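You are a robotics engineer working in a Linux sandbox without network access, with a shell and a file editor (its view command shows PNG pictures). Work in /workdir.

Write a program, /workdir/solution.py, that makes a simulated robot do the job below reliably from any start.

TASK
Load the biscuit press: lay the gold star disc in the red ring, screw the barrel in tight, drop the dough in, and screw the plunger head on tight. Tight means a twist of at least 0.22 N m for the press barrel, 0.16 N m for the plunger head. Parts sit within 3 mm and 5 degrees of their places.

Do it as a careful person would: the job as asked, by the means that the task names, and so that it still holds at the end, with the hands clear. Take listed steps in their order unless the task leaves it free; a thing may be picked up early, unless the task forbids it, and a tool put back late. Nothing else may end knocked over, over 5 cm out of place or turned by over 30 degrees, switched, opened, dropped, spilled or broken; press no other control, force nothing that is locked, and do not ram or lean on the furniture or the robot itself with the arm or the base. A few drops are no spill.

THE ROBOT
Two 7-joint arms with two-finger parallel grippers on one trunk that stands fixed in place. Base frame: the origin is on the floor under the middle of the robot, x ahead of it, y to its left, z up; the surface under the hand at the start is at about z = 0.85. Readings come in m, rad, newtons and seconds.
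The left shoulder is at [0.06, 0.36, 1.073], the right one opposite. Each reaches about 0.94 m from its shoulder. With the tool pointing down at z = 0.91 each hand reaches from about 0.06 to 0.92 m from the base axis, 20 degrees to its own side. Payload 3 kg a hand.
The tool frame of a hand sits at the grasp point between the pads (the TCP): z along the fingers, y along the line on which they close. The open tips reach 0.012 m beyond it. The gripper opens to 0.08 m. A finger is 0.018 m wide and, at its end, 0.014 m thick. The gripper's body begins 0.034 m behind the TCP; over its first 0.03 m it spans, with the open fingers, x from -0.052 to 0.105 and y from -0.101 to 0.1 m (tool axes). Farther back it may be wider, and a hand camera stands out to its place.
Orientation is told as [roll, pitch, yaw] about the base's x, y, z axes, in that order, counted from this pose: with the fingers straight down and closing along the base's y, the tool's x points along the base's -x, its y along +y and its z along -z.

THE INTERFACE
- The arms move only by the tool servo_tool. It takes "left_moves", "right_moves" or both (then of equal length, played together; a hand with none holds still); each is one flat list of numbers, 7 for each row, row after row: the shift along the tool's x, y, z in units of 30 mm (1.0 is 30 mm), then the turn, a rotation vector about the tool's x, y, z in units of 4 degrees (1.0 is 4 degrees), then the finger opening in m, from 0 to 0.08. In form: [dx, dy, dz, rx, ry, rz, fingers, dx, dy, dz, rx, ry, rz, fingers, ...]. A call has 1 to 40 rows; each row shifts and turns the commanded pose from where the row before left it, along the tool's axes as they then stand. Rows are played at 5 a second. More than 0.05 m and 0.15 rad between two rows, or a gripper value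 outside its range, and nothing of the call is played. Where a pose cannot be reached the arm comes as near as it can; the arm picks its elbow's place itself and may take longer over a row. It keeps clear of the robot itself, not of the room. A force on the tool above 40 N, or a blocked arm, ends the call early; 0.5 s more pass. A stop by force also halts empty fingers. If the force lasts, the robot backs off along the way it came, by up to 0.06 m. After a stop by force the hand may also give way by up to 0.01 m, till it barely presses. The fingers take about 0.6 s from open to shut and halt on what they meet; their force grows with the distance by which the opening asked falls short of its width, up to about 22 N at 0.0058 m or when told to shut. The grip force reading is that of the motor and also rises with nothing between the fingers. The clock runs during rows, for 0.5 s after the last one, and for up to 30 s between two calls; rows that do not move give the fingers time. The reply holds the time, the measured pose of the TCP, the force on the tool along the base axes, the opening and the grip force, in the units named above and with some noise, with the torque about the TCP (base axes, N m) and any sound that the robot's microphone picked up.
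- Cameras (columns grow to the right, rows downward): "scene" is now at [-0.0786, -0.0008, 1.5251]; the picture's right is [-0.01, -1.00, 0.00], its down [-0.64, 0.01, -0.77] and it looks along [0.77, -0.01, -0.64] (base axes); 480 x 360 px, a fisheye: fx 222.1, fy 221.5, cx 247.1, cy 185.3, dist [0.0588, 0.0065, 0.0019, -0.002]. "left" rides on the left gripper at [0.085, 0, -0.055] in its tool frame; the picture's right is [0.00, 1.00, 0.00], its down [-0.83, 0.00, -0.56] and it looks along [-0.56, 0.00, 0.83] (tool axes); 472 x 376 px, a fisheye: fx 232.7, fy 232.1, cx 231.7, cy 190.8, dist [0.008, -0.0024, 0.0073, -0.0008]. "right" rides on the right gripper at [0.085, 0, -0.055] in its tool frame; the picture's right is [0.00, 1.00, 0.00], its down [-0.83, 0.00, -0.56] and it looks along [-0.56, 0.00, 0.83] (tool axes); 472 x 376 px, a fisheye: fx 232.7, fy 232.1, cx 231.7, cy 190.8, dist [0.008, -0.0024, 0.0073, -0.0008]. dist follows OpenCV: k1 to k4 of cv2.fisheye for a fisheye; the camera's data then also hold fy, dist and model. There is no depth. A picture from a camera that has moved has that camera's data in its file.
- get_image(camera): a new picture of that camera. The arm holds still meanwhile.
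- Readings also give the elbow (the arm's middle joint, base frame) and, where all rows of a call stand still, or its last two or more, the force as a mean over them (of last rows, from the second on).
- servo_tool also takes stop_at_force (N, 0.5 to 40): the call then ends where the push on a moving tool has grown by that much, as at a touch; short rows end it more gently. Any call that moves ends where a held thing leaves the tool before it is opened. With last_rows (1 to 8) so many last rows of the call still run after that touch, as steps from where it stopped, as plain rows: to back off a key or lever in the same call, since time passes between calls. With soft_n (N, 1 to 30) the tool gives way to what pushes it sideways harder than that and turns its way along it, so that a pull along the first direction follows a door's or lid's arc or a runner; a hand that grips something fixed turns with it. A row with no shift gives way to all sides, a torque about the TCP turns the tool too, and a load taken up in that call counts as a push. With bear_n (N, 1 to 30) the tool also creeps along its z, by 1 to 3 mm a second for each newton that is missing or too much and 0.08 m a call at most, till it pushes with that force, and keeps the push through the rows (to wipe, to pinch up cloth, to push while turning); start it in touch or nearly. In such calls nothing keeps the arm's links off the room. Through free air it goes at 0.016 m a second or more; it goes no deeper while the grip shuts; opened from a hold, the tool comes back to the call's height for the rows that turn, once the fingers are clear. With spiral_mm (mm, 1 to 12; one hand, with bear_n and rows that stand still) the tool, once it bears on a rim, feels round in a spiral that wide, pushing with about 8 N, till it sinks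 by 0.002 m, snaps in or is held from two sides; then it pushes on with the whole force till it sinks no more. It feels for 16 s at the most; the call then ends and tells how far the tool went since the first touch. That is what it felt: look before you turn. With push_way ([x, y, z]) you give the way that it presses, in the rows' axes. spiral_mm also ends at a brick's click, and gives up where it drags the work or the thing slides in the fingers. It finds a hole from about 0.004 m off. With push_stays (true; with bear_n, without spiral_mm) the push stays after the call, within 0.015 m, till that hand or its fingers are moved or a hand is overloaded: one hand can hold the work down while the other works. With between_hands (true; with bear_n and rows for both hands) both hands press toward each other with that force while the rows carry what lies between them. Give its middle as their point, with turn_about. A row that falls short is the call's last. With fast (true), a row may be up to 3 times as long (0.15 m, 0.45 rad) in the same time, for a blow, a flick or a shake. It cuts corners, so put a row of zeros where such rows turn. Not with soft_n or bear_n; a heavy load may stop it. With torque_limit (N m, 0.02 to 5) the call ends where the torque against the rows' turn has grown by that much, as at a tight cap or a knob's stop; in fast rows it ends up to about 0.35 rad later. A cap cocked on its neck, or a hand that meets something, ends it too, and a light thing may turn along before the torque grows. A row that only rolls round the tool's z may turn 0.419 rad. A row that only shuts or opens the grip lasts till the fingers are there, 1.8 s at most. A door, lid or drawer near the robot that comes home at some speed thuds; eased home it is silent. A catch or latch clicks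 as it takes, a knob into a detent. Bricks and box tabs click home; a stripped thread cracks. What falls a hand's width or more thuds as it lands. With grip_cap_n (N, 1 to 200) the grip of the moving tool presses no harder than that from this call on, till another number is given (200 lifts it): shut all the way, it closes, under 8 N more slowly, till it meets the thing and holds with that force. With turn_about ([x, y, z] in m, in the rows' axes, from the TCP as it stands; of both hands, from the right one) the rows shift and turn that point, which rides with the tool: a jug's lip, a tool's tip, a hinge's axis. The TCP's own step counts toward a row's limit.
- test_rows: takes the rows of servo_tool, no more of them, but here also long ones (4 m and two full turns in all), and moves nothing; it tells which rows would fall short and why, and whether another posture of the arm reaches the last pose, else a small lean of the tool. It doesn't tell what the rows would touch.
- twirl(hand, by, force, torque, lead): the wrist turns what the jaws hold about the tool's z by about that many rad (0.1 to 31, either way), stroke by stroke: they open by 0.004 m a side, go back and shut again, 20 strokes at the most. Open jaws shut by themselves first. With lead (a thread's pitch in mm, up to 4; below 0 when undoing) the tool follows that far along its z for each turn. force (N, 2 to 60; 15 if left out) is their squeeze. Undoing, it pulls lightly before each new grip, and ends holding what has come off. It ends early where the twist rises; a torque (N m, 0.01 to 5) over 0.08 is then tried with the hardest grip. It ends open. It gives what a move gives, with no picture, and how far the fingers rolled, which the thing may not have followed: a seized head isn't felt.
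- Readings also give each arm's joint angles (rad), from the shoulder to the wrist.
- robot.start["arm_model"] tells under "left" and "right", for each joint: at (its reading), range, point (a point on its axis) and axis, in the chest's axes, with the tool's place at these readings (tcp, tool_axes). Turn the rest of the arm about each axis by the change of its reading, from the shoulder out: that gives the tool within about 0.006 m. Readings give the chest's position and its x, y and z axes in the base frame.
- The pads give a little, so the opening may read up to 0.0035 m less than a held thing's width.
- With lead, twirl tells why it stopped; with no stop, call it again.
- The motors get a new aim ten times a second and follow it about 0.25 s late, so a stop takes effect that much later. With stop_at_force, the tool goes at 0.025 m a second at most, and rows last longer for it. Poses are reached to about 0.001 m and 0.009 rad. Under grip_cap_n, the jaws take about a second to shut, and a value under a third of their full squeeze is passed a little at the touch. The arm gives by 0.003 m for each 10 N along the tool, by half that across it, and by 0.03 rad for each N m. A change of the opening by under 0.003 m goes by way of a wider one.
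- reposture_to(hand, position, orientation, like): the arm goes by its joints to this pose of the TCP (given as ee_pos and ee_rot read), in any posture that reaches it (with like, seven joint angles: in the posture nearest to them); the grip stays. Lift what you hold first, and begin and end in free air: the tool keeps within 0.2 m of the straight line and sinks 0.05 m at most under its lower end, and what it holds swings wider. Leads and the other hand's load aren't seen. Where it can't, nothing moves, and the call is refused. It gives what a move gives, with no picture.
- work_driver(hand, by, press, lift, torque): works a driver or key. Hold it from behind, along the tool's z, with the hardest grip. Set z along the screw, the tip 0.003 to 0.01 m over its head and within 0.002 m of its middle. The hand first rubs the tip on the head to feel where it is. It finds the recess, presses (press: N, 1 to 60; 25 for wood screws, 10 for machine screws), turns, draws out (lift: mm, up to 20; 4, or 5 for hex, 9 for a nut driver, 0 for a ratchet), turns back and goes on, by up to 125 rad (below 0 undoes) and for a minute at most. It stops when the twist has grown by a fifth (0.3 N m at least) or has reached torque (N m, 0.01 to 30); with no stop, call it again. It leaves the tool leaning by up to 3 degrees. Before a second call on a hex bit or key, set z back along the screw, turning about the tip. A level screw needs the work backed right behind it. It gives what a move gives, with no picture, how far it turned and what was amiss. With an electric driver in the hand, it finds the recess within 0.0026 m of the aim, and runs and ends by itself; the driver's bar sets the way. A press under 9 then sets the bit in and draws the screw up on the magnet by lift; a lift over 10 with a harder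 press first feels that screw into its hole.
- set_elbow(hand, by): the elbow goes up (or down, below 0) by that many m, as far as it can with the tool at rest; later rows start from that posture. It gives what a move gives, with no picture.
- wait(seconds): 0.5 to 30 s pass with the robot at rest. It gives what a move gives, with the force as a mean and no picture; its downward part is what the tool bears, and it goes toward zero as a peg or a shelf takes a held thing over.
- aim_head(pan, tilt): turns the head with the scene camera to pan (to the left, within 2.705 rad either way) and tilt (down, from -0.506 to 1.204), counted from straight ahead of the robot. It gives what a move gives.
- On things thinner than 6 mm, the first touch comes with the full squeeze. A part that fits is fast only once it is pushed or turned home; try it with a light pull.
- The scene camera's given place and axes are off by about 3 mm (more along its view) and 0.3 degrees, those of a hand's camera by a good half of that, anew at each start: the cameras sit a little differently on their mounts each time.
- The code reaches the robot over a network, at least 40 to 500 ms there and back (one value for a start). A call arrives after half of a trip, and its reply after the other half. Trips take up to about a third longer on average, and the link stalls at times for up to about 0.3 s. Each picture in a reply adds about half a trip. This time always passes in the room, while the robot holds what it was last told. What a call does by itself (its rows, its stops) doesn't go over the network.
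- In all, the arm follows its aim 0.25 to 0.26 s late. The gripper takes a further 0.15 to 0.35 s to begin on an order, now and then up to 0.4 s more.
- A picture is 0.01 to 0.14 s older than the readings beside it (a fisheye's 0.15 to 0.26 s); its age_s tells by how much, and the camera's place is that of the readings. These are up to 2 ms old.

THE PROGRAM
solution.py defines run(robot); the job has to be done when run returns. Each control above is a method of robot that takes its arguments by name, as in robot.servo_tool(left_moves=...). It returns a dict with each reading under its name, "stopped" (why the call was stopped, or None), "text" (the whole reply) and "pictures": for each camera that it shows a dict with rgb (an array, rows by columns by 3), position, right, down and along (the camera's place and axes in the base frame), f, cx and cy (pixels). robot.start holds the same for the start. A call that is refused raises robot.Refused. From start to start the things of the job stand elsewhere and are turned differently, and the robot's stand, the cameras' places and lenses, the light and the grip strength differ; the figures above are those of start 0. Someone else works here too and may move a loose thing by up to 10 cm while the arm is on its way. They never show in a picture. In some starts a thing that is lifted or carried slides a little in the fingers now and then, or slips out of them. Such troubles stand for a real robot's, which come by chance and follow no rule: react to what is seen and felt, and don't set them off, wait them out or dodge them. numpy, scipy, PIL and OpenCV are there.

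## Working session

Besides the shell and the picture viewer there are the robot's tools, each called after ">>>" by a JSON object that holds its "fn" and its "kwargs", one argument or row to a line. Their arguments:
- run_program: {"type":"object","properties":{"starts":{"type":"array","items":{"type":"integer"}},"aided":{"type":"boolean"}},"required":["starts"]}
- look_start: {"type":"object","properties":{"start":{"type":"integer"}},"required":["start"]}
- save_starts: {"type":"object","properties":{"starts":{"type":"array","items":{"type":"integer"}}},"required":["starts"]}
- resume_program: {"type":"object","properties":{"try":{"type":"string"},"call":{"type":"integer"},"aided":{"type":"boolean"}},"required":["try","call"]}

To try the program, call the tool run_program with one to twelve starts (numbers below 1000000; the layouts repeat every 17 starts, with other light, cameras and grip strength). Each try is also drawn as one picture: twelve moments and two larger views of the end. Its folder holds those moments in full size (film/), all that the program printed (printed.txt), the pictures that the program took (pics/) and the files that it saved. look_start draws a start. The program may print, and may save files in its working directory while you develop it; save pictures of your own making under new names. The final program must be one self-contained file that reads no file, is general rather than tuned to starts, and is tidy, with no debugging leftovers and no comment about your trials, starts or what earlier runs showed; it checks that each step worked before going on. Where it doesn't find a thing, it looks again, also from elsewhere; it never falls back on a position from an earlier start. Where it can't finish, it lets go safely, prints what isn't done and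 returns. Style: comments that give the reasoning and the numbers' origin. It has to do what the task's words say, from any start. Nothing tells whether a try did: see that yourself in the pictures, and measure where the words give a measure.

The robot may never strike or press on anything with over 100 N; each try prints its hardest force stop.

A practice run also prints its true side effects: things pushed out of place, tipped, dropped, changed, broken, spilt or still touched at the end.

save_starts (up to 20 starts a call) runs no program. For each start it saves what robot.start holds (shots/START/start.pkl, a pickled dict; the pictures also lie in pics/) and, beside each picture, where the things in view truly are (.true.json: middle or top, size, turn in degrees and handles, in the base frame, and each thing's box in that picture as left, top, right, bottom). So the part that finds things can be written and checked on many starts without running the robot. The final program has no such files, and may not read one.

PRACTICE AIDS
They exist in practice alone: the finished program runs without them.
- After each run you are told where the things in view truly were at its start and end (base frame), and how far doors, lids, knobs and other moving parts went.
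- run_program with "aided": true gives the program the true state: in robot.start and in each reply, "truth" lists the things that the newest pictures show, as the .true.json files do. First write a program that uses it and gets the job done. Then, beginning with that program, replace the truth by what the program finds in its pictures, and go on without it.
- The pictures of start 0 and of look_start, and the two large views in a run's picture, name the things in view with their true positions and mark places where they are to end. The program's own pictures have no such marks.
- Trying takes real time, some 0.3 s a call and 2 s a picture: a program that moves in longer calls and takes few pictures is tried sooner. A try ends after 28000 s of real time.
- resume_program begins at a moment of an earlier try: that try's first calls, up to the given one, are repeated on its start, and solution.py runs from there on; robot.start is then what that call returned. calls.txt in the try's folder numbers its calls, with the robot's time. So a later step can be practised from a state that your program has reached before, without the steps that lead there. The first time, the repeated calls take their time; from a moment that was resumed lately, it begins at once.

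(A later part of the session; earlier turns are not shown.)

```bash
cd /workdir; sed -n 1,330p src/d_job.py
```

```text
# ---------------------------------------------------------------------------------------------
# Choosing grasps

TRAVEL_Z = 1.03         # the fingertips pass 4 cm over a barrel that stands in the ring
LEAST_MARK = -0.005     # the hand's outline is generous, and every descent feels its way

# How far below a part's top the TCP takes it, and what the jaws then read. The ring and the disc
# are held by the fingers' ends, which have to stay above the table and the disc stand.
DEPTH = {"ring": -0.002, "disc": -0.0015, "barrel": 0.022, "dough": 0.016, "head": 0.006}
WIDTH = {"ring": 0.065, "disc": 0.0535, "barrel": 0.055, "dough": 0.041, "head": 0.013}
ROD_WIDTH = 0.007       # a fallen head is taken by its rod
SPARE = 0.014           # the jaws open only this much wider, to fit in between a part's neighbours


def width_of(name, place):
    return ROD_WIDTH if name == "head" and fallen(place) else WIDTH[name]


def aimed(name, place, pose, depth=None):
    """The pose, moved onto the part, with the palm off its rim and the tips off the table."""
    pose = pose.copy()
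    if name == "head" and not fallen(place):
        pose[5] += wrap(heading(place[:, 0]) - pose[5], np.pi)      # across the handle
    elif tilt(place) > 0.12:
        pose[5] += wrap(heading(place[:, 2]) - pose[5], np.pi)      # across the part's axis
    if depth is None:
        lean = np.arccos(np.clip(-tool_frame(pose)[:, 2] @ place[:, 2], -1, 1))
        depth = min(DEPTH[name], (PALM - 0.006 - RADIUS[name] * np.sin(lean)) / np.cos(lean))
    pose[:3] = transform(place, (0, 0, HEIGHT[name] - depth))
    tips = transform(tool_frame(pose), finger_points(width_of(name, place) + SPARE))
    pose[2] += max(0.0, TABLE_Z + 0.0005 - tips[:, 2].min())
    return pose


def mark(arm, scene, name, pose, high=TRAVEL_Z, meeting=()):
    """How safe it is to come down from the height high to a pose that takes or gives a part.

    The mark is the room round the open hand in m, of which 2 cm are plenty; it falls below 0 where
    the hand doesn't fit or the arm doesn't reach. The parts in meeting are meant to come near.
    """
    low, top = arm.yaw_range(pose)
    if not low <= pose[5] <= top:
        return -1.0
    tool = tool_frame(pose)
    fingers = transform(tool, finger_points(width_of(name, scene.places[name]) + SPARE))
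    body = transform(tool, BODY)
    room = min(clearance(np.vstack([fingers, body]), scene.tubes_except([name, *meeting])),
               2 * (body[:, 2].min() - TABLE_Z))
    # The clutter's shapes aren't known, so hanging low near it costs, but never rules a pose out.
    # The map shows the bowl's foot, and its rim stands out up to 6 cm beyond that.
    risk = (0.006 * scene.depth_in_clutter(fingers, 0.005).sum()
            + 0.4 * scene.depth_in_clutter(body, 0.06).max())
    slack = min(arm.slack(pose), arm.slack(raised(pose, max(high, pose[2]))))
    # Among equals, the least turned wrist wins.
    return (min(room, max(0.02 - risk, 0.0), 0.01 + 2 * slack)
            - 0.0005 * abs(pose[5] - arm.bearing(pose)))


def plan_delivery(arm, scene, name, grip, foot):
    """The mark and the pose with which a held part is best set down with its foot at a point."""
    poses = [pose_holding(grip, foot, yaw) for yaw in arm.yaws_at(foot)]
    return best((mark(arm, scene, name, pose, pose[2] + 0.025, scene.press()), pose)
                for pose in poses)


def plan_grasp(arms, scene, name, foot):
    """The hand and the grasp that serve best both to take a part and to deliver it.

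    The hand leans only where that gains it room or reach. It may roll round the head's handle.
    A disc on the table is too thin for the corner of a leaning finger.
    """
    place, options = scene.places[name], []
    leans = [(0, 0), (0, 0.25), (0, -0.25), (0, 0.5)] + [(0.3, 0), (-0.3, 0)] * (name == "head")
    if name == "disc" and place[2, 3] < TABLE_Z + 0.004:
        leans = leans[:1]
    for arm, lean in product(arms, leans):
        poses = [aimed(name, place, np.r_[0, 0, 0, lean, yaw]) for yaw in arm.yaws_at(place[:, 3])]
        high = max(TRAVEL_Z, poses[0][2] + foot[2] - place[2, 3] + 0.025)
        taking, pose = best((mark(arm, scene, name, pose, high), pose) for pose in poses)
        giving, _ = plan_delivery(arm, scene, name, np.linalg.inv(tool_frame(pose)) @ place, foot)
        if min(taking, giving) >= LEAST_MARK:
            preference = 0.02 * arm.slack(pose) - 0.016 * np.hypot(*lean)
            options.append((min(taking, giving) + preference, arm, pose))
    if not options:
        raise Trouble(f"no hand can get at the {name} and deliver it")
    return best(options)[1:]


def side_grasp(arm, name, place, depth, roll, pitch, backwards=False):
    """A grasp of a fallen part, with the camera towards its foot or, backwards, towards its top."""
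    low = arm.yaw_range(place[:, 3])[0]
    yaw = low + (heading(place[:, 2]) + np.pi * backwards - low) % (2 * np.pi)
    return aimed(name, place, np.r_[0, 0, 0, roll, -pitch if backwards else pitch, yaw], depth)


def stand_up_poses(arm, name, place):
    """The depth and the two poses that stand a fallen part up where it lies.

    The hand takes it leaning 45 degrees over its top, and sets it down leaning as far the other
    way; more would bring the wrist or the camera onto the table. That leaves the head 17 degrees
    short of upright, from where it tips onto its cap.
    """
    depth = {"barrel": 0.012, "dough": 0.016, "head": 0.034}[name]
    taking = side_grasp(arm, name, place, depth, 0, np.pi / 4)
    short = tilt(place) - np.pi / 2
    z = TABLE_Z + (HEIGHT[name] - depth) * np.cos(short) + RADIUS[name] * abs(np.sin(short))
    return depth, taking, make_pose(taking, z, taking[5], -np.pi / 4)


def plan_stand_up(arms, scene, name):
    """The hand that is to stand a fallen part up, and the place where it has to lie for that."""
    now, others, options = scene.places[name], scene.tubes_except([name]), []
    spots = GRID[::20, ::20][scene.free[::20, ::20] > 0.06]
    for arm in arms:
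        ways = product(spots, arm.sign * np.array([0, -np.pi / 2]))
        for place in [now] + [lying(name, xy, arm.bearing(xy) + way) for xy, way in ways]:
            _, taking, giving = stand_up_poses(arm, name, place)
            ends = np.array([place[:3, 3], taking[:3]])
            room = min(distance_aside(ends, tube).min() for tube in others) - 0.05
            effort = 0.01 * (place is not now) + 0.01 * apart(place, now)
            marks = [mark(arm, scene, name, pose) for pose in (taking, giving)]
            options.append((min(room, *marks) - effort, arm, place))
    return best(options)[1:]


def plan_shift(arms, scene, name, goal):
    """The hand, the depth and the two poses that lay a fallen part in another place."""
    now, options = scene.places[name], []
    depths = [0.05] if name == "head" else HEIGHT[name] * np.array([0.5, 0.35, 0.65, 0.2, 0.8])
    leans = ([(roll, 0) for roll in (0, 0.25, -0.25, 0.45, -0.45)]
             + [(0, pitch) for pitch in (0.3, -0.3, 0.6, -0.6)])
    for arm, depth, (roll, pitch), backwards in product(arms, depths, leans, (False, True)):
        poses = [side_grasp(arm, name, place, depth, roll, tilt(place) - np.pi / 2 + pitch,
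                            backwards) for place in (now, goal)]
        marks = [mark(arm, scene, name, pose) for pose in poses]
        options.append((min(marks) - 0.005 * np.hypot(roll, pitch), arm, depth, *poses))
    if best(options)[0] < LEAST_MARK:
        raise Trouble(f"no hand can get at the fallen {name}")
    return best(options)[1:]


def work_spot(arms, scene):
    """The best place for the press to stand, or None if the ring may stay where it is.

    Both hands have to reach the handle of the finished press, which they do within 0.74 m of
    their shoulders. The ring needs bare table under it, and the open fingers need 0.07 m round
    it to turn in.
    """
    room = np.minimum(scene.free - 0.045, 0.02)
    for arm in arms:
        room = np.minimum(room, 0.74 - np.linalg.norm(GRID - arm.shoulder[:2], axis=-1))
    for tube in scene.tubes(set(scene.places) - {"ring", "disc"}):
        room = np.minimum(room, distance_aside(GRID, tube) - 0.07)
    away = np.linalg.norm(GRID - scene.places["ring"][:2, 3], axis=-1)
    if room.flat[away.argmin()] >= min(0.0, room.max() - 0.005):
        return None
    return GRID.reshape(-1, 2)[(room - 0.02 * away).argmax()]


# ---------------------------------------------------------------------------------------------
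# The job

# How each thread is worked. With a friction of 0.35 at its radius of 0.03 m, the table holds the
# ring with 0.0105 N m for each newton that the hand bears down with, and then lets it slip. So the
# light press runs the thread in and cannot harm it, and the firm press sets the final twist, a
# third above the one that is asked for.
Thread = namedtuple("Thread", "depth light firm asked")
THREADS = {"barrel": Thread(PALM - 0.001, 12, 28, 0.22), "head": Thread(0.006, 10, 22, 0.16)}

PATIENCE = 12       # troubles after which the job is given up

# Where a hand looks from, as x, y and yaw to its own side: first from the two usual places, then
# from behind, from the side and from nearer by, to see what one thing hides of another.
LOOKOUTS = [[(0.58, 0.09, 0), (0.58, 0.27, 0)],
            [(0.70, 0.15, -2.7), (0.60, 0.42, -1.6), (0.46, 0.16, 0)]]


class Held:
    """A part in a hand.

    grip is its place in the tool's frame, and seen is where pictures show it. The two differ by
    up to a millimetre along the line of sight, but by the same in every picture. That is found
    out while the part still stands at a known height, so that even a small slide shows later.
    """

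    def __init__(self, arm, name, place):
        self.arm, self.name = arm, name
        self.taken_at, self.width = arm.pose, arm.read("gripper_width")
        self.grip = self.seen = np.linalg.inv(arm.tool) @ place

    def is_there(self):
        return abs(self.arm.read("gripper_width") - self.width) < 0.004

    def place(self):
        return self.arm.tool @ self.grip

    def pose_at(self, foot):
        return pose_holding(self.grip, foot, self.arm.pose[5])


class Job:
    """The four steps, and the moves and checks that they are made of."""

    def __init__(self, robot):
        readings = dict(robot.start)
        self.arms = [Arm(robot, side, readings) for side in ("left", "right")]
        self.mishaps = (Trouble, robot.Refused)
        self.scene = Scene()
        self.held = None
        self.tight = set()
        self.retrying = False   # whether this step has already led to a fresh survey

    # Getting about

    def travel(self, arm, goal):
        """Takes an empty hand up, over everything, and to a pose in free air.

        The higher it is, the less far out it reaches.
        """
        start, tubes = arm.pose, self.scene.tubes_except([])
        z = max(TRAVEL_Z, passing_height(start, goal, hand_points(OPEN), tubes))
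        if start[2] < z - 0.005:
            arm.go(raised(start, start[2] + 0.25 * (z - start[2])),
                   arm.within_reach(raised(start, z)), rest=0)
        arm.jaws = OPEN
        arm.go(arm.within_reach(raised(goal, max(z, goal[2]))), goal)

    def park(self, arm):
        if np.linalg.norm((arm.pose - arm.parking)[:3]) > 0.03:
            self.travel(arm, arm.parking)
            arm.reset_elbow()

    def make_way_for(self, arm):
        for other in self.arms:
            if other is not arm:
                self.park(other)

    def nearest_arm(self, name):
        above = make_pose(self.scene.places[name][:, 3], TRAVEL_Z, 0.0)
        return max(self.arms, key=lambda arm: arm.slack(above))

    def hover_over_ring(self, aside=(0, 0, 0)):
        """Brings the hand that has most room 6 cm over the ring's top, or a little aside."""
        point = transform(self.scene.places["ring"], HEIGHT["ring"] * UP) + aside
        poses = [(arm, make_pose(point, point[2] + TIP, yaw))
                 for arm in self.arms for yaw in arm.yaws_at(point)]
        _, arm, pose = best((mark(arm, self.scene, "ring", pose, meeting=["disc"]), arm, pose)
                            for arm, pose in poses)
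        self.make_way_for(arm)
        self.travel(arm, shifted(pose, 0.06 * UP))
        return arm

    # Looking

    def survey(self):
        """Finds all parts with both hands' cameras; from more places if one is missing."""
        views = []
        for lookouts in LOOKOUTS:
            for arm in self.arms:
                self.make_way_for(arm)
                for x, y, yaw in lookouts:
                    self.travel(arm, make_pose((x, arm.sign * y), 1.15, arm.sign * yaw))
                    views.append(arm.look())
            missing = self.scene.survey(views)
            if "dough" in missing and self.scene.on_press("barrel") and self.dough_is_in():
                missing.remove("dough")
            if not missing:
                self.tight &= set(self.scene.press())
                return
        raise Trouble(f"the {' and the '.join(missing)} can't be found")

    def dough_is_in(self, arm=None):
        """Looks straight down the barrel. The camera rides 0.085 m to the side of the TCP."""
        arm, xy = arm or self.nearest_arm("barrel"), self.scene.places["barrel"][:2, 3]
        yaw = arm.bearing(xy) - arm.sign * 2.0      # turned so that it needs no more reach
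        beside = xy + 0.085 * np.array([np.cos(yaw), np.sin(yaw)])
        self.make_way_for(arm)
        self.travel(arm, make_pose(beside, TRAVEL_Z, yaw))
        view = arm.look()
        self.follow(view, self.scene.press())
        if self.scene.star_is_covered(view):
            self.scene.inside.add("dough")
        return "dough" in self.scene.inside

    def follow(self, view, names):
        if not self.scene.follow(view, names):
            raise Trouble(f"the {names[-1]} isn't where it was")

    def calibrate(self, arm):
        """Measures how the camera sits on the hand, by looking at the ring from three sides.

        A wrong seat shifts the ring another way in each view, so the two can be told apart.
        """
        self.make_way_for(arm)
        scene, views = self.scene, []
        place = scene.places["ring"]
        for yaw in arm.bearing(place[:, 3]) + arm.sign * np.array([1.5, -0.6, -2.7]):
            self.travel(arm, arm.within_reach(make_pose(place[:2, 3], TRAVEL_Z, yaw)))
            views.append(arm.look())
        found = fit(views, scene.tubes(["ring"]), scene.tubes_except(["ring"]), place,
                    spread=[0.01, 0.01, 0, 0, 0, 0],
                    mount_spread=[0.002, 0.002, 0.003, 0.003, 0.003, 0.003])
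        if found.support < 0.75:
            raise Trouble("the ring isn't where it was")
        arm.mount = found.mount
        scene.places["ring"] = found.shift @ place

    def fit_held(self, view, loose=True):
        """Where the view shows the held part in the tool's frame.

        The pads fix it across the jaws. Till it is loose, its support fixes its height and tilt.
        """
        name, place = self.held.name, view.tool @ self.held.seen
        spread = [0.004, 0.001, 0.005 * loose, 0.04 * loose, 0.06 * loose, 0.03 * (name == "head")]
        found = fit([view], tubes_at(SHAPES[name], place), self.scene.tubes_except([name]),
                    view.tool, spread)
        if loose and found.support < 0.45:
            raise Trouble(f"the {name} doesn't sit in the hand as it should")
        return np.linalg.inv(view.tool) @ found.shift @ place

    def look_at_held(self):
        """Makes sure that the part is still held and finds out if it has slid; gives the view."""
        held = self.held
        if not held.is_there():
            raise Trouble(f"the {held.name} has slipped out")
        view = held.arm.look()
        seen = self.fit_held(view)
        held.grip, held.seen = seen @ np.linalg.inv(held.seen) @ held.grip, seen
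```

```bash
cd /workdir; sed -n 330,620p src/d_job.py
```

```text
        held.grip, held.seen = seen @ np.linalg.inv(held.seen) @ held.grip, seen
        self.scene.places[held.name] = held.place()
        return view

    # Taking and setting down

    def grasp(self, arm, name, pose, depth=None):
        """Shuts the jaws on a part, after a look from above and one from just over it."""
        places = self.scene.places
        near = max(map(top_of, self.scene.tubes([name]))) + TIP + 0.018
        self.make_way_for(arm)
        self.travel(arm, raised(aimed(name, places[name], pose, depth), max(near, TRAVEL_Z)))
        view = arm.look()
        # A neighbour that has been moved may be in the way now.
        gone = [] if self.retrying else self.scene.gone(view)
        if gone:
            raise Trouble(f"the {gone[0]} isn't where it was")
        self.follow(view, [name])
        width = width_of(name, places[name])
        arm.set_jaws(width + SPARE)
        if near < TRAVEL_Z - 0.03:
            arm.go(raised(aimed(name, places[name], arm.pose, depth), near))
            self.follow(arm.look(), [name])
        pose = aimed(name, places[name], np.r_[pose[:5], arm.pose[5]], depth)
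        arm.settle(raised(pose, near), 0.002)
        if not arm.feel_down(pose, force=5.0):
            arm.settle(pose, 0.001)
        if arm.pose[2] > pose[2] + 0.004:
            raise Trouble(f"the hand met something on its way down to the {name}")
        arm.set_jaws(0.0)
        if abs(arm.read("gripper_width") - width) > 0.005:
            raise Trouble(f"the jaws didn't close on the {name} as they should")

    def take(self, arm, name, pose, depth=None):
        if arm.mount is None:
            self.calibrate(arm)
        self.grasp(arm, name, pose, depth)
        self.held = Held(arm, name, self.scene.places[name])

    def pick(self, name, foot):
        """Takes a part that is to go with its foot to a point; gives the pose for that."""
        arm, pose = plan_grasp(self.arms, self.scene, name, foot)
        self.take(arm, name, pose)
        held, view = self.held, arm.look()
        held.grip, held.seen = self.fit_held(view, loose=False), self.fit_held(view)
        room, goal = plan_delivery(arm, self.scene, name, held.grip, foot)
        if room < LEAST_MARK:
            raise Trouble(f"there is no room to set the {name} down")
        return goal

    def carry(self, goal):
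        """Carries the held part, as low as is safe, till the hand is above a pose."""
        held, start = self.held, self.held.arm.pose
        rim = transform(held.grip, circle(held.name, HEADINGS[::4]))
        points = np.vstack([hand_points(held.width), rim])
        z = max(passing_height(start, goal, points, self.scene.tubes_except([held.name])),
                goal[2] + 0.02)
        held.arm.go(raised(start, max(z, start[2])), raised(goal, z), step=0.025, swing=0.1)

    def let_go(self):
        """Opens the jaws a little, so that they guide what has to drop, and draws the hand back."""
        held, arm = self.held, self.held.arm
        self.scene.places[held.name] = held.place()
        self.held = None
        arm.set_jaws(held.width + SPARE)
        arm.go(shifted(arm.pose, -0.05 * arm.tool[:3, 2]))

    def set_down(self, goal):
        """Sets the held part down on whatever it meets near a pose of the hand."""
        arm = self.held.arm
        self.carry(goal)
        arm.go(shifted(goal, 0.015 * UP), step=0.025)
        arm.feel_down(shifted(goal, -0.015 * UP))
        self.let_go()

    def stand_up(self, name):
        """Stands a fallen part on its foot. Where there is no room for that, it is moved first."""
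        scene = self.scene
        arm, place = plan_stand_up(self.arms, scene, name)
        if place is not scene.places[name]:
            carrier, depth, taking, giving = plan_shift(self.arms, scene, name, place)
            self.take(carrier, name, taking, depth)
            self.set_down(giving)
        depth, taking, giving = stand_up_poses(arm, name, scene.places[name])
        self.take(arm, name, taking, depth)
        self.set_down(giving)
        self.survey()
        if name in scene.places and fallen(scene.places[name]):
            raise Trouble(f"the {name} hasn't stayed on its foot")

    def seat(self, name):
        """Where a part's foot is when the hand lets go of it on the press.

        A thread rests on its first turn. The disc and the dough have to drop the last bit. The
        fingertips stay 2 mm over the rim, which they would drag aside if they opened on it.
        """
        rim = transform(self.scene.places[BASE[name]], HEIGHT[BASE[name]] * UP)
        if name in THREADS:
            return rim - LEAD_IN * UP
        tips = HEIGHT[name] - DEPTH[name] - TIP
        if self.held:
            tips = transform(np.linalg.inv(self.held.grip), finger_points(WIDTH[name]))[:, 2].min()
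        return rim + (0.002 - tips) * UP

    def put_on(self, name):
        """Fetches a part and puts it in or on the press; gives the hand that did so.

        The part and the press are aligned in one picture, so the camera's errors mostly cancel.
        """
        if fallen(self.scene.places[name]):
            self.stand_up(name)
        press = [part for part in self.scene.press() if part != name]
        self.carry(self.pick(name, self.seat(name)))
        held, arm, threaded = self.held, self.held.arm, name in THREADS
        hover = (0.005 + LEAD_IN * threaded) * UP
        self.follow(self.look_at_held(), press)
        arm.go(held.pose_at(self.seat(name) + hover), step=0.015)
        self.follow(self.look_at_held(), press)
        seat = self.seat(name)
        arm.settle(held.pose_at(seat + hover), 0.0005)
        arm.feel_down(held.pose_at(seat - 0.008 * threaded * UP))
        if held.place()[2, 3] > seat[2] + 0.01:
            raise Trouble(f"the {name} doesn't go into the {BASE[name]}")
        self.let_go()
        return arm

    # The steps

    def set_up(self):
        """Stands the ring where it can be worked on, and measures both cameras' seats on it."""
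        spot = work_spot(self.arms, self.scene)
        if spot is None and all(arm.mount is not None for arm in self.arms):
            return
        if spot is not None:
            goal = self.pick("ring", np.r_[spot, TABLE_Z])
            arm = self.held.arm
            self.set_down(goal)
            self.scene.places["ring"] = standing(self.scene.places["ring"][:2, 3])
            self.follow(arm.look(), ["ring"])
        for arm in self.arms:
            if arm.mount is None:
                self.calibrate(arm)
        self.survey()

    def nudge_disc(self, place):
        """Presses a disc that hangs on the rim level by its high edge, and slides it in."""
        uphill = np.r_[-unit(place[:2, 2]), 0]
        arm = self.hover_over_ring(RADIUS["ring"] * uphill)
        above = arm.pose
        arm.set_jaws(0.0)
        arm.feel_down(raised(above, TABLE_Z + HEIGHT["ring"] + TIP))
        arm.move(rest=8, bear_n=8)
        arm.move(shifted(arm.pose, -0.01 * uphill), step=0.002, bear_n=4)
        arm.go(above)

    def lay_disc(self):
        scene = self.scene
        if scene.on_press("disc"):
            view = self.hover_over_ring().look()
        else:
            self.set_up()
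            view = self.put_on("disc").look()
        del scene.places["disc"]
        self.follow(view, ["ring"])
        if not scene.disc_lies_flat(view):
            place = scene.hanging_disc(view)
            if place is not None:
                self.nudge_disc(place)
            raise Trouble("the disc didn't lie flat in the ring")
        scene.inside.add("disc")

    def drop_dough(self):
        arm = self.put_on("dough")
        del self.scene.places["dough"]
        if not self.dough_is_in(arm):
            raise Trouble("the dough isn't in the barrel")

    def screw_on(self, name):
        """Puts a threaded part on, runs it in stroke by stroke, and tightens it."""
        scene = self.scene
        if not scene.on_press(name):
            self.put_on(name)
        arm = self.nearest_arm(name)
        for count in range(1, 16):
            if self.stroke(arm, name):
                break
            # Three strokes sink a part by 4 mm or more, unless it sits on the rim.
            if count % 3 == 0 and scene.places[name][2, 3] > self.seat(name)[2] - 0.002:
                self.put_on(name)
        else:
            raise Trouble(f"the {name} doesn't come tight")
        self.follow(arm.look(), [name])
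        place = scene.places[name]
        if abs(place[2, 3] - HOME[name]) > 0.0025 or tilt(place) > 0.07:
            raise Trouble(f"the {name} isn't home")
        scene.line_up(name, place[:2, 3], HOME[name])
        self.tight.add(name)

    def stroke(self, arm, name):
        """Turns a part in as far as the wrist goes in one grip; tells whether it came tight."""
        scene, thread = self.scene, THREADS[name]
        # The head's handle has its say in the yaw, by up to a quarter turn either way.
        yaw = arm.yaw_range(scene.places[name][:, 3])[1] - np.pi / 2 * (name == "head")
        self.grasp(arm, name, make_pose((0, 0), 0, yaw), thread.depth)
        yaw, foot, tight = arm.pose[5], scene.places[name][2, 3], False
        if foot > HOME[name] + 0.0018:
            # Briskly, but not into the last millimetre: a ring that slips fast judders.
            to_go = 2 * np.pi * (foot - HOME[name] - 0.001) / PITCH
            arm.twist(min(arm.turn_in_hand(), to_go), thread.light, swing=0.14, limit=0.12)
        else:
            # One stop by twist could come from a jolt, so three in a row are asked for.
            for angle in (arm.turn_in_hand() - 0.8, 0.4, 0.4):
                # The press comes on by steps, as the pads may slide down till the palm bears.
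                for press in range(thread.firm - 12, thread.firm + 1, 6):
                    arm.move(rest=2, bear_n=press)
                tight = arm.twist(angle, thread.firm, swing=0.07, limit=1.35 * thread.asked)
                if not tight:
                    break
        turned = yaw - arm.pose[5]
        arm.ease_off()
        arm.set_jaws(WIDTH[name] + SPARE)
        sunk = PITCH * turned / (2 * np.pi)
        scene.line_up(name, arm.pose[:2], max(HOME[name], foot - sunk), -turned)
        arm.go(raised(arm.pose, foot + HEIGHT[name] + TIP + 0.02))
        return tight

    def steps_left(self):
        steps = [("disc", "lay the star disc in the ring", self.lay_disc),
                 ("barrel", "screw the barrel in tight", partial(self.screw_on, "barrel")),
                 ("dough", "drop the dough in", self.drop_dough),
                 ("head", "screw the plunger head on tight", partial(self.screw_on, "head"))]
        return [(words, step) for name, words, step in steps
                if name not in self.scene.inside | self.tight]

    # Mending

    def back_off(self):
        """Gets both hands empty and open. A part that is still held goes back where it stood."""
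        try:
            if self.held and self.held.is_there():
                self.set_down(self.held.taken_at)
        except self.mishaps:
            if self.held:
                arm = self.held.arm
                arm.feel_down(raised(arm.pose, TABLE_Z + TIP))
        self.held = None
        for arm in self.arms:
            if arm.read("ft_force")[2] > 4:
                arm.ease_off()
            if arm.jaws == 0:
                arm.set_jaws(arm.read("gripper_width") + SPARE)

    def work(self):
        """Takes the steps in their order. After any trouble, it starts from what it then sees."""
        troubles, in_doubt = 0, True
        while self.steps_left() and troubles < PATIENCE:
            try:
                if in_doubt:
                    self.back_off()
                    self.survey()
                    in_doubt = False
                    continue
                words, step = self.steps_left()[0]
                step()
                self.retrying = False
                print(f"Done: {words}.")
            except self.mishaps as trouble:
                print(f"Looking again, because {trouble}.")
                troubles += 1
                in_doubt = self.retrying = True

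    def withdraw(self):
        """Leaves the hands empty and clear of the work."""
        for action in (self.back_off, *(partial(self.park, arm) for arm in self.arms)):
            try:
                action()
            except self.mishaps as trouble:
                print(f"A hand may not be clear, because {trouble}.")


def run(robot):
    job = Job(robot)
    job.work()
    job.withdraw()
    for words, _ in job.steps_left():
        print(f"Not done: {words}.")
```

```bash
cd /workdir; cat dev/proto_any.py; echo -----; cat dev/t_any.py; echo -----; cat dev/cases.py; echo ----; cat dev/wrap.py; echo ----; cat dev/inject.py; echo; echo ---; cat dev/x_drop.py
```

```text
# Points round a tube's silhouette, five on each side and end: the angle from the side towards the
# far end, and the share of the way along the tube.
CONTOUR = np.array([[(side, along) for along in np.linspace(0.1, 0.9, 5)] for side in (0, np.pi)]
                   + [[(way * angle, way > 0) for angle in np.linspace(0.8, np.pi - 0.8, 5)] for way in (-1, 1)]).reshape(-1,2).astype(np.float32)

def silhouette_scores(views, name, places):
    """For many places of a part at once, how well it stands out from what is beside it (0 to 1)."""
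    angle, along = CONTOUR[:, :1], CONTOUR[:, 1:]
    scores = []
    for tube in SHAPES[name][::2]:
        start, end = (places[:, None, :3] @ np.r_[point, 1] for point in (tube.start, tube.end))
        axis, total, count = unit(end - start), 0, 0
        for view in views:
            sight = unit(view.eye - (start + end) / 2)
            side = unit(np.cross(axis, sight))
            out = np.cos(angle) * side + np.sin(angle) * np.cross(sight, side)
            points = (start + along * (end - start) + tube.radius * unit(out - (out * axis).sum(-1, keepdims=True) * axis))
            if name in COLOUR:
                inner, outer = (view.project(points + step * out) for step in (-0.004,0.006))
                likeness = LK(view,COLOUR[name])
                contrast = sample(likeness, inner) * (1 - sample(likeness, outer))
            else:
                inner, outer = (view.project(points + step * out) for step in (-STEP,STEP))
                grey = view.channels[GREY]
                middle, aside = (inner+outer)/2, (outer-inner)[..., ::-1]*[.5,-.5]
                rise = np.abs(sample(grey, inner) - sample(grey, outer)) - PEN*np.abs(sample(grey, middle+aside) - sample(grey, middle-aside))
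                contrast = np.clip(rise / SAT, 0, 1) * sample(LK(view,'steel'), inner)
            shown = view.shows(points, outer)
            total, count = total + contrast * shown, count + shown
        edges = (total / np.maximum(count, 0.6 * len(views))).reshape(-1, 4, 5).mean(axis=2)
        scores.append((edges + 0.01).prod(axis=1) ** 0.25)
    return np.mean(scores, axis=0)
STEP,PEN,SAT=[float(os.environ.get(k,v)) for k,v in (('STEP',.003),('PEN',1),('SAT',.12))]
COLOURS['steel']=((0,-0.02),(0.15,0.15))
def LK(view,c):
    d=view.__dict__.setdefault('lk',{})
    if c not in d: d[c]=view.likeness(c)
    return d[c]

def loose_guesses(views, name):
    """Places of a part in any posture, each with its score."""
    cells = GRID[::4, ::4].reshape(-1, 2)
    yaws = HEADINGS[::2] if name == "head" else HEADINGS[:24:1+(name!='barrel')] if name in LYING else [0]
    scores=[]; allp=[]
    for yaw in yaws:
        places = np.tile(lying(name, np.zeros(2), yaw) if name in LYING else standing((0,0),TABLE_Z+.01), (len(cells), 1, 1)); places[:, :2, 3] += cells; places[:,2,3]+=LIFT
        scores.append(silhouette_scores(views, name, places)); allp.append(places)
    scores=np.array(scores); idx=scores.argmax(0); top=scores.max(0); m=top.reshape(GRID[::4, ::4].shape[:2])
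    pk=np.flatnonzero(m==ndimage.maximum_filter(m,size=7)); pk=pk[np.argsort(-top[pk])][:6]
    random = np.random.default_rng(0)
    for k in pk:
        places=allp[idx[k]][k][None]
        middle=frame(np.array([0,0,0.009 if name=='head' else HEIGHT[name]/2]))
        for size in (1,1,.7,.5,.35,.25,.15):
            n=3000
            steps=np.tile(np.eye(4),(n,1,1))
            sc=size*random.uniform(0,1,(n,1))
            steps[:,:3,:3]=turn(random.normal(0,1,(n,3))*sc*([1,1,1.5] if name=='head' else [.4,.4,0]))
            steps[:,:3,3]=random.normal(0,.02,(n,3))*sc
            places=places[random.integers(len(places),size=n)]@middle@steps@np.linalg.inv(middle)
            s=silhouette_scores(views,name,places); o=np.argsort(-s)[:30]; places=places[o]
        yield s[o[0]],places[0],top[k]
LIFT=float(os.environ.get('LIFT',0))
-----
from cases import *
import time
exec(open('proto_any.py').read())
half=int(sys.argv[1]); only=sys.argv[2].split(',') if len(sys.argv)>2 else None
for c,(lab,V,T) in enumerate(cases()):
    if c%2!=half: continue
    for n,t in T.items():
        if not(t[1]>3 or (n=='dough' and .887<t[0][2]<.895)) or t[0][2]<.5 or (only and n not in only): continue
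        for W in ([V[:4],V] if len(V)>4 and 0 else [V[:4]]):
            t0=time.time(); out=[]
            for s,p,s0 in loose_guesses(W,n):
                mid=transform(p,HEIGHT[n]/2*UP)
                f=fit(W,tubes_at(SHAPES[n],p),[],frame(mid),[.006,.006,.006,.1,.1,.2]); q=f.shift@p
                e=np.linalg.norm(transform(q,HEIGHT[n]/2*UP)-t[0])
                out.append('%s%.2f>%.2f*%.2f=%.2f'%('[%.0fmm %.0f] '%(e*1000,np.degrees(tilt(q))) if e<.04 else '',s0,s,f.support,s*f.support))
            print(lab,n,t[1],len(W),'%.0fs'%(time.time()-t0),' | '.join(out),flush=True)
-----
from vis import *
def sp(run): P=pics(run); P.sort(key=lambda f:int(f.split('/')[-1].split('_')[0])); return P
def cases():
    "(label, views, {name:(centre,tilt)})"
    tr=lambda l:{n:(np.array(t['centre']),t['tilt']) for n,t in l['T'].items()}
    for run,k in (('023_start27',12),('026_start34',2),('026_start35',2),('026_start37',2),('026_start41',5),('027_start46',3),('027_start47',3),('027_start47',4)):
        s=surveys(run)[k]; yield run[-7:],[mview(l) for l in s],tr(s[3])
    for r in sorted(glob.glob('/workdir/runs/038_*')):
        if r[-2:] in ('53','56','57'): continue
        L=looks(r)[-10:]; yield r[-7:],[mview(l) for l in L],tr(L[-1])
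    A=np.array
    S=[f for f in sp('037_start119') if 129<=int(f.split('/')[-1][:3])<=137]
    yield '119',[pview(f) for f in S],{'barrel':(A([.583,-.365,.878]),90),'ring':(A([.621,.069,.863]),0),'disc':(A([.622,.069,.863]),0),'dough':(A([.717,-.154,.885]),0),'head':(A([.746,-.034,.902]),0)}
    S=[f for f in sp('037_start121') if 102<=int(f.split('/')[-1][:3])<=111]
    yield '121',[pview(f) for f in S],{'barrel':(A([.589,-.044,.896]),110),'ring':(A([.645,-.033,.863]),0),'disc':(A([.643,-.033,.863]),0),'dough':(A([.684,-.371,.885]),0),'head':(A([.813,-.298,.902]),0)}
    yield '105',[pview(f) for f in sp('035_start105')[-10:-6]],{'head':(A([.724,.141,.883]),90)}
if __name__=='__main__':
    ims=[]
    for lab,V,T in cases():
        odd={n:t for n,t in T.items() if t[1]>3 or (n=='disc' and t[0][2]<.862) or (n=='dough' and .887<t[0][2]<.895)}
        print(lab,len(V),odd)
        if len(V)==10:
            for n,t in odd.items():
                v=min(V,key=lambda v:np.linalg.norm(v.eye+[.15,0,0]-t[0])); im=crop(v,t[0],.09,300).copy(); cv2.putText(im,lab+' '+n,(5,20),0,.6,(255,255,0),1); ims.append(im)
    sheet(ims,5)
----


# ======== dev wrapper: logging only (never part of the final program) ========
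import json as _json, time as _time, sys as _sys
_NAMES = {'ring':'press foot ring','disc':'star disc','barrel':'press barrel','dough':'chilled dough log','head':'plunger head'}
_LOG=open('log.txt','w'); _LOOKS=[]; _S={'truth':{},'t':0,'n':0,'fit':None}
np.set_printoptions(suppress=True, precision=4, linewidth=200)
def _log(*a): print('%3d %6.1f'%(_S['n'],_S['t']),*a,file=_LOG,flush=True)
_print=print
def print(*a,**k):
    _print(*a,**k)
    if 'file' not in k: _log('>>>',*a)
class _Proxy:
    def __init__(s,r): s.r=r; s.start=r.start; s.Refused=r.Refused; s.note(r.start)
    def note(s,rep):
        for t in rep.get('truth',[]): _S['truth'][t['name']]=t
        _S['t']=rep.get('time_s',_S['t'])
        if rep.get('stopped') and 'torque' not in rep['stopped'] and 'grew' not in rep['stopped']: _log('   STOP',rep['stopped'][:150])
        skip = ('stops so far','time_s','left_','right_','chest','head pan','left joints','right joints','truth')
        for l in rep['text'].split('\n'):
            if l.strip() and not l.startswith(skip) and 'as much as was asked' not in l and 'age_s' not in l and 'taken' not in l: _log('      |',l[:170])
        return rep
    def __getattr__(s,k):
        def f(**kw):
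            _S['n']+=1
            t0=_time.time()
            try: return s.note(getattr(s.r,k)(**kw))
            finally: w=_S.setdefault('wall',{}).setdefault(k,[0,0]); w[0]+=1; w[1]+=round(_time.time()-t0,2)
        return f
def _err(name,place):
    t=_S['truth'].get(_NAMES[name])
    if not t: return ''
    return 'err %s tilt %.1f/%s'%(np.round((transform(place,(0,0,HEIGHT[name]/2))-t['centre'])*1000,1),np.degrees(tilt(place)),t['tilt'])
_fit=fit
def fit(*a,**k):
    _S['fit']=f=_fit(*a,**k); return f
def _wrap(cls,name,after):
    old=getattr(cls,name)
    def new(self,*a,**k):
        r=None
        try:
            r=old(self,*a,**k); return r
        finally: after(self,r,*a,**k)
    setattr(cls,name,new)
def _sup(): f=_S['fit']; return 'sup %.2f sight %.2f'%(f.support,f.in_sight) if f else ''
_wrap(Arm,'look',lambda s,r:_LOOKS.append({'n':_S['n'],'cam':s.side,'t':_S['t'],'truth':list(_S['truth'].values()),'w':float(s.read('gripper_width')),'pose':s.pose.tolist(),'mount':None if s.mount is None else s.mount.tolist(),'tag':_sys._getframe(2).f_code.co_name}))
_wrap(Scene,'follow',lambda s,r,v,names,**k:_log('follow',_sys._getframe(3).f_code.co_name,'+'.join(names),r,_sup(),_err(names[-1],s.places[names[-1]])))
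_wrap(Scene,'survey',lambda s,r,v:_log('survey',r,s.inside,'; '.join('%s %s %s'%(n,np.round(p[:3,3],3),_err(n,p)) for n,p in s.places.items())))
_wrap(Job,'calibrate',lambda s,r,a:_log('calibrate',a.side,_sup(),_err('ring',s.scene.places['ring']),'' if a.mount is None else np.round(a.mount[:3,3]*1000,1)))
_wrap(Job,'look_at_held',lambda s,r:_log('held',s.held.name,_sup(),_err(s.held.name,s.held.place()),'foot in tool',np.round(s.held.grip[:3,3]*1000,1)))
_wrap(Job,'take',lambda s,r,a,n,*k:s.held and _log('TOOK',n,a.side,a.pose,'w',a.read('gripper_width'),'F',a.read('finger_force'),'q',a.read('joint angles')))
_wrap(Scene,'star_is_covered',lambda s,r,v:_log('star covered',r,np.median(sample(v.hue,v.project(s.places['barrel'][None,None,:3,3]))[...,1])))
_wrap(Scene,'best_guess',lambda s,r,v,n,g:_log('   guess',n,getattr(g,'__name__',''),'%.2f'%r[0]))
_wrap(Job,'pick',lambda s,r,n,f:r is not None and _log('PICKED',n,_sup(),_err(n,s.held.place()),np.round(s.held.grip[:3,3]*1000,1),np.round(s.held.seen[:3,3]*1000,1)))
_wrap(Arm,'feel_down',lambda s,r,*a,**k:_log('feel_down',r,s.pose[:3],'foot',None if not _S['job'].held else _S['job'].held.place()[:3,3]))
_wrap(Job,'__init__',lambda s,r,robot:_S.update(job=s))
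_wrap(Arm,'twist',lambda arm,r,angle,press,**k:_log('twist %.2f %d'%(angle,press),k,r,arm.pose[:3],'q7',arm.read('joint angles')[6],'F',arm.read('ft_force'),'T',arm.read('wrist_torque')[2]))
_wrap(Arm,'reset_elbow',lambda s,r:_log('parked',s.side,s.read('joint angles'),s.pose))
_wrap(Job,'let_go',lambda s,r:_log('let go'))
def _rel():
    t=_S['truth']
    y=[t.get(_NAMES[n],{}).get('yaw',0) or 0 for n in ('ring','barrel','head')]; return 'rel b-r %d h-b %d'%((y[1]-y[0])%360,(y[2]-y[1])%360)
_wrap(Job,'screw_on',lambda s,r,n:_log('SCREWED',n,_rel()))
_wrap(Job,'grasp',lambda s,r,a,n,*k:n in HOME and s.scene.on_press(n) and _log('   before stroke',_rel()))
_run=run
def run(robot):
    try: _run(_Proxy(robot))
    finally:
        _json.dump(_LOOKS,open('looks.json','w')); _log('end, cpu',_time.process_time(),_S.get('wall'))
----

# ======== dev: fault injection - the jaws open for a moment somewhere along a carry ========
_INJ={'rng':None,'armed':None,'count':{}}
_P={'ring':0,'disc':0,'barrel':0.25,'dough':1,'head':1}
_carry=Job.carry
def _carry2(self,goal):
    if _INJ['rng'] is None: _INJ['rng']=np.random.default_rng(int(1e6*abs(self.scene.stand[0].start[:2].sum())))
    n=self.held.name
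    if _INJ['count'].get(n,0)<1 and _INJ['rng'].random()<_P[n]: _INJ['armed']=n
    _INJ['count'][n]=_INJ['count'].get(n,0)+1
    _carry(self,goal)
Job.carry=_carry2
_ga=_Proxy.__getattr__
def _ga2(s,k):
    f=_ga(s,k)
    def g(**kw):
        n=_INJ['armed']
        if n and k=='servo_tool':
            _INJ['armed']=None; key=[x for x in kw if x.endswith('_moves')][0]; rows=np.array(kw[key]).reshape(-1,7)
            i=int(_INJ['rng'].integers(min(5,len(rows)-8),max(2,len(rows)-7))); rows=np.vstack([rows]+[rows[-1:]*0]*min(3,40-len(rows))); rows[i:i+4,6]=min(0.08,WIDTH[n]+0.012); kw[key]=rows.ravel().tolist()
            rep=f(**kw); s.note(s.r.wait(seconds=3)); _S['n']+=2; r2=s.note(s.r.get_image(camera='scene')); t=_S['truth'][_NAMES[n]]
            print('INJECTED',n,'row',i,'of',len(rows),'from',np.round(_S['job'].held.taken_at[:2],3),'->',t['centre'],'tilt',t['tilt'],'' if any(x['name']==t['name'] for x in r2['truth']) else '(not in scene view)')
            return rep
        return f(**kw)
    return g
_Proxy.__getattr__=_ga2

---

# ======== dev: makes a mess - drops parts near/over clutter, then records both rounds of lookouts ========
def _mess(self):
    self.survey()
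    for arm in self.arms: self.calibrate(arm)
    rng=np.random.default_rng(int(1e6*abs(self.scene.stand[0].start[:2].sum())))
    T=_S['truth']; dish=np.array(T['dough dish']['centre'][:2]); st=np.array(T['disc stand']['centre'][:2]); ring=self.scene.places['ring'][:2,3]
    names=list(rng.permutation(['barrel','dough','head']))
    spots=[dish+rng.normal(0,.025,2)+[.01,0], st+rng.normal(0,.03,2)*[1,1.5], ring+rng.normal(0,.03,2)]
    for n,xy in zip(names,spots):
        try:
            arm,pose=plan_grasp(self.arms,self.scene,n,np.r_[xy,.93]); self.take(arm,n,pose)
            goal=self.held.pose_at(np.r_[xy,.9+rng.uniform(0,.05)]); self.carry(goal)
            goal=arm.pose+np.r_[0,0,0,rng.normal(0,.15,2),0]; arm.go(goal); self.let_go()
            self.scene.places[n]=standing(xy)
        except self.mishaps as t: print('skip',n,t); self.back_off()
    for lookouts in LOOKOUTS:
        for arm in self.arms:
            self.make_way_for(arm)
            for x,y,yaw in lookouts:
                self.travel(arm, make_pose((x, arm.sign * y), 1.15, arm.sign*yaw)); _mess_look(arm)
    for n in names: t=T[_NAMES[n]]; print(n,t['centre'],'tilt',t['tilt'])
    self.scene.inside|={'disc','dough'}; self.tight|={'barrel','head'}
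def _mess_look(arm): arm.look()
Job.work=_mess
```

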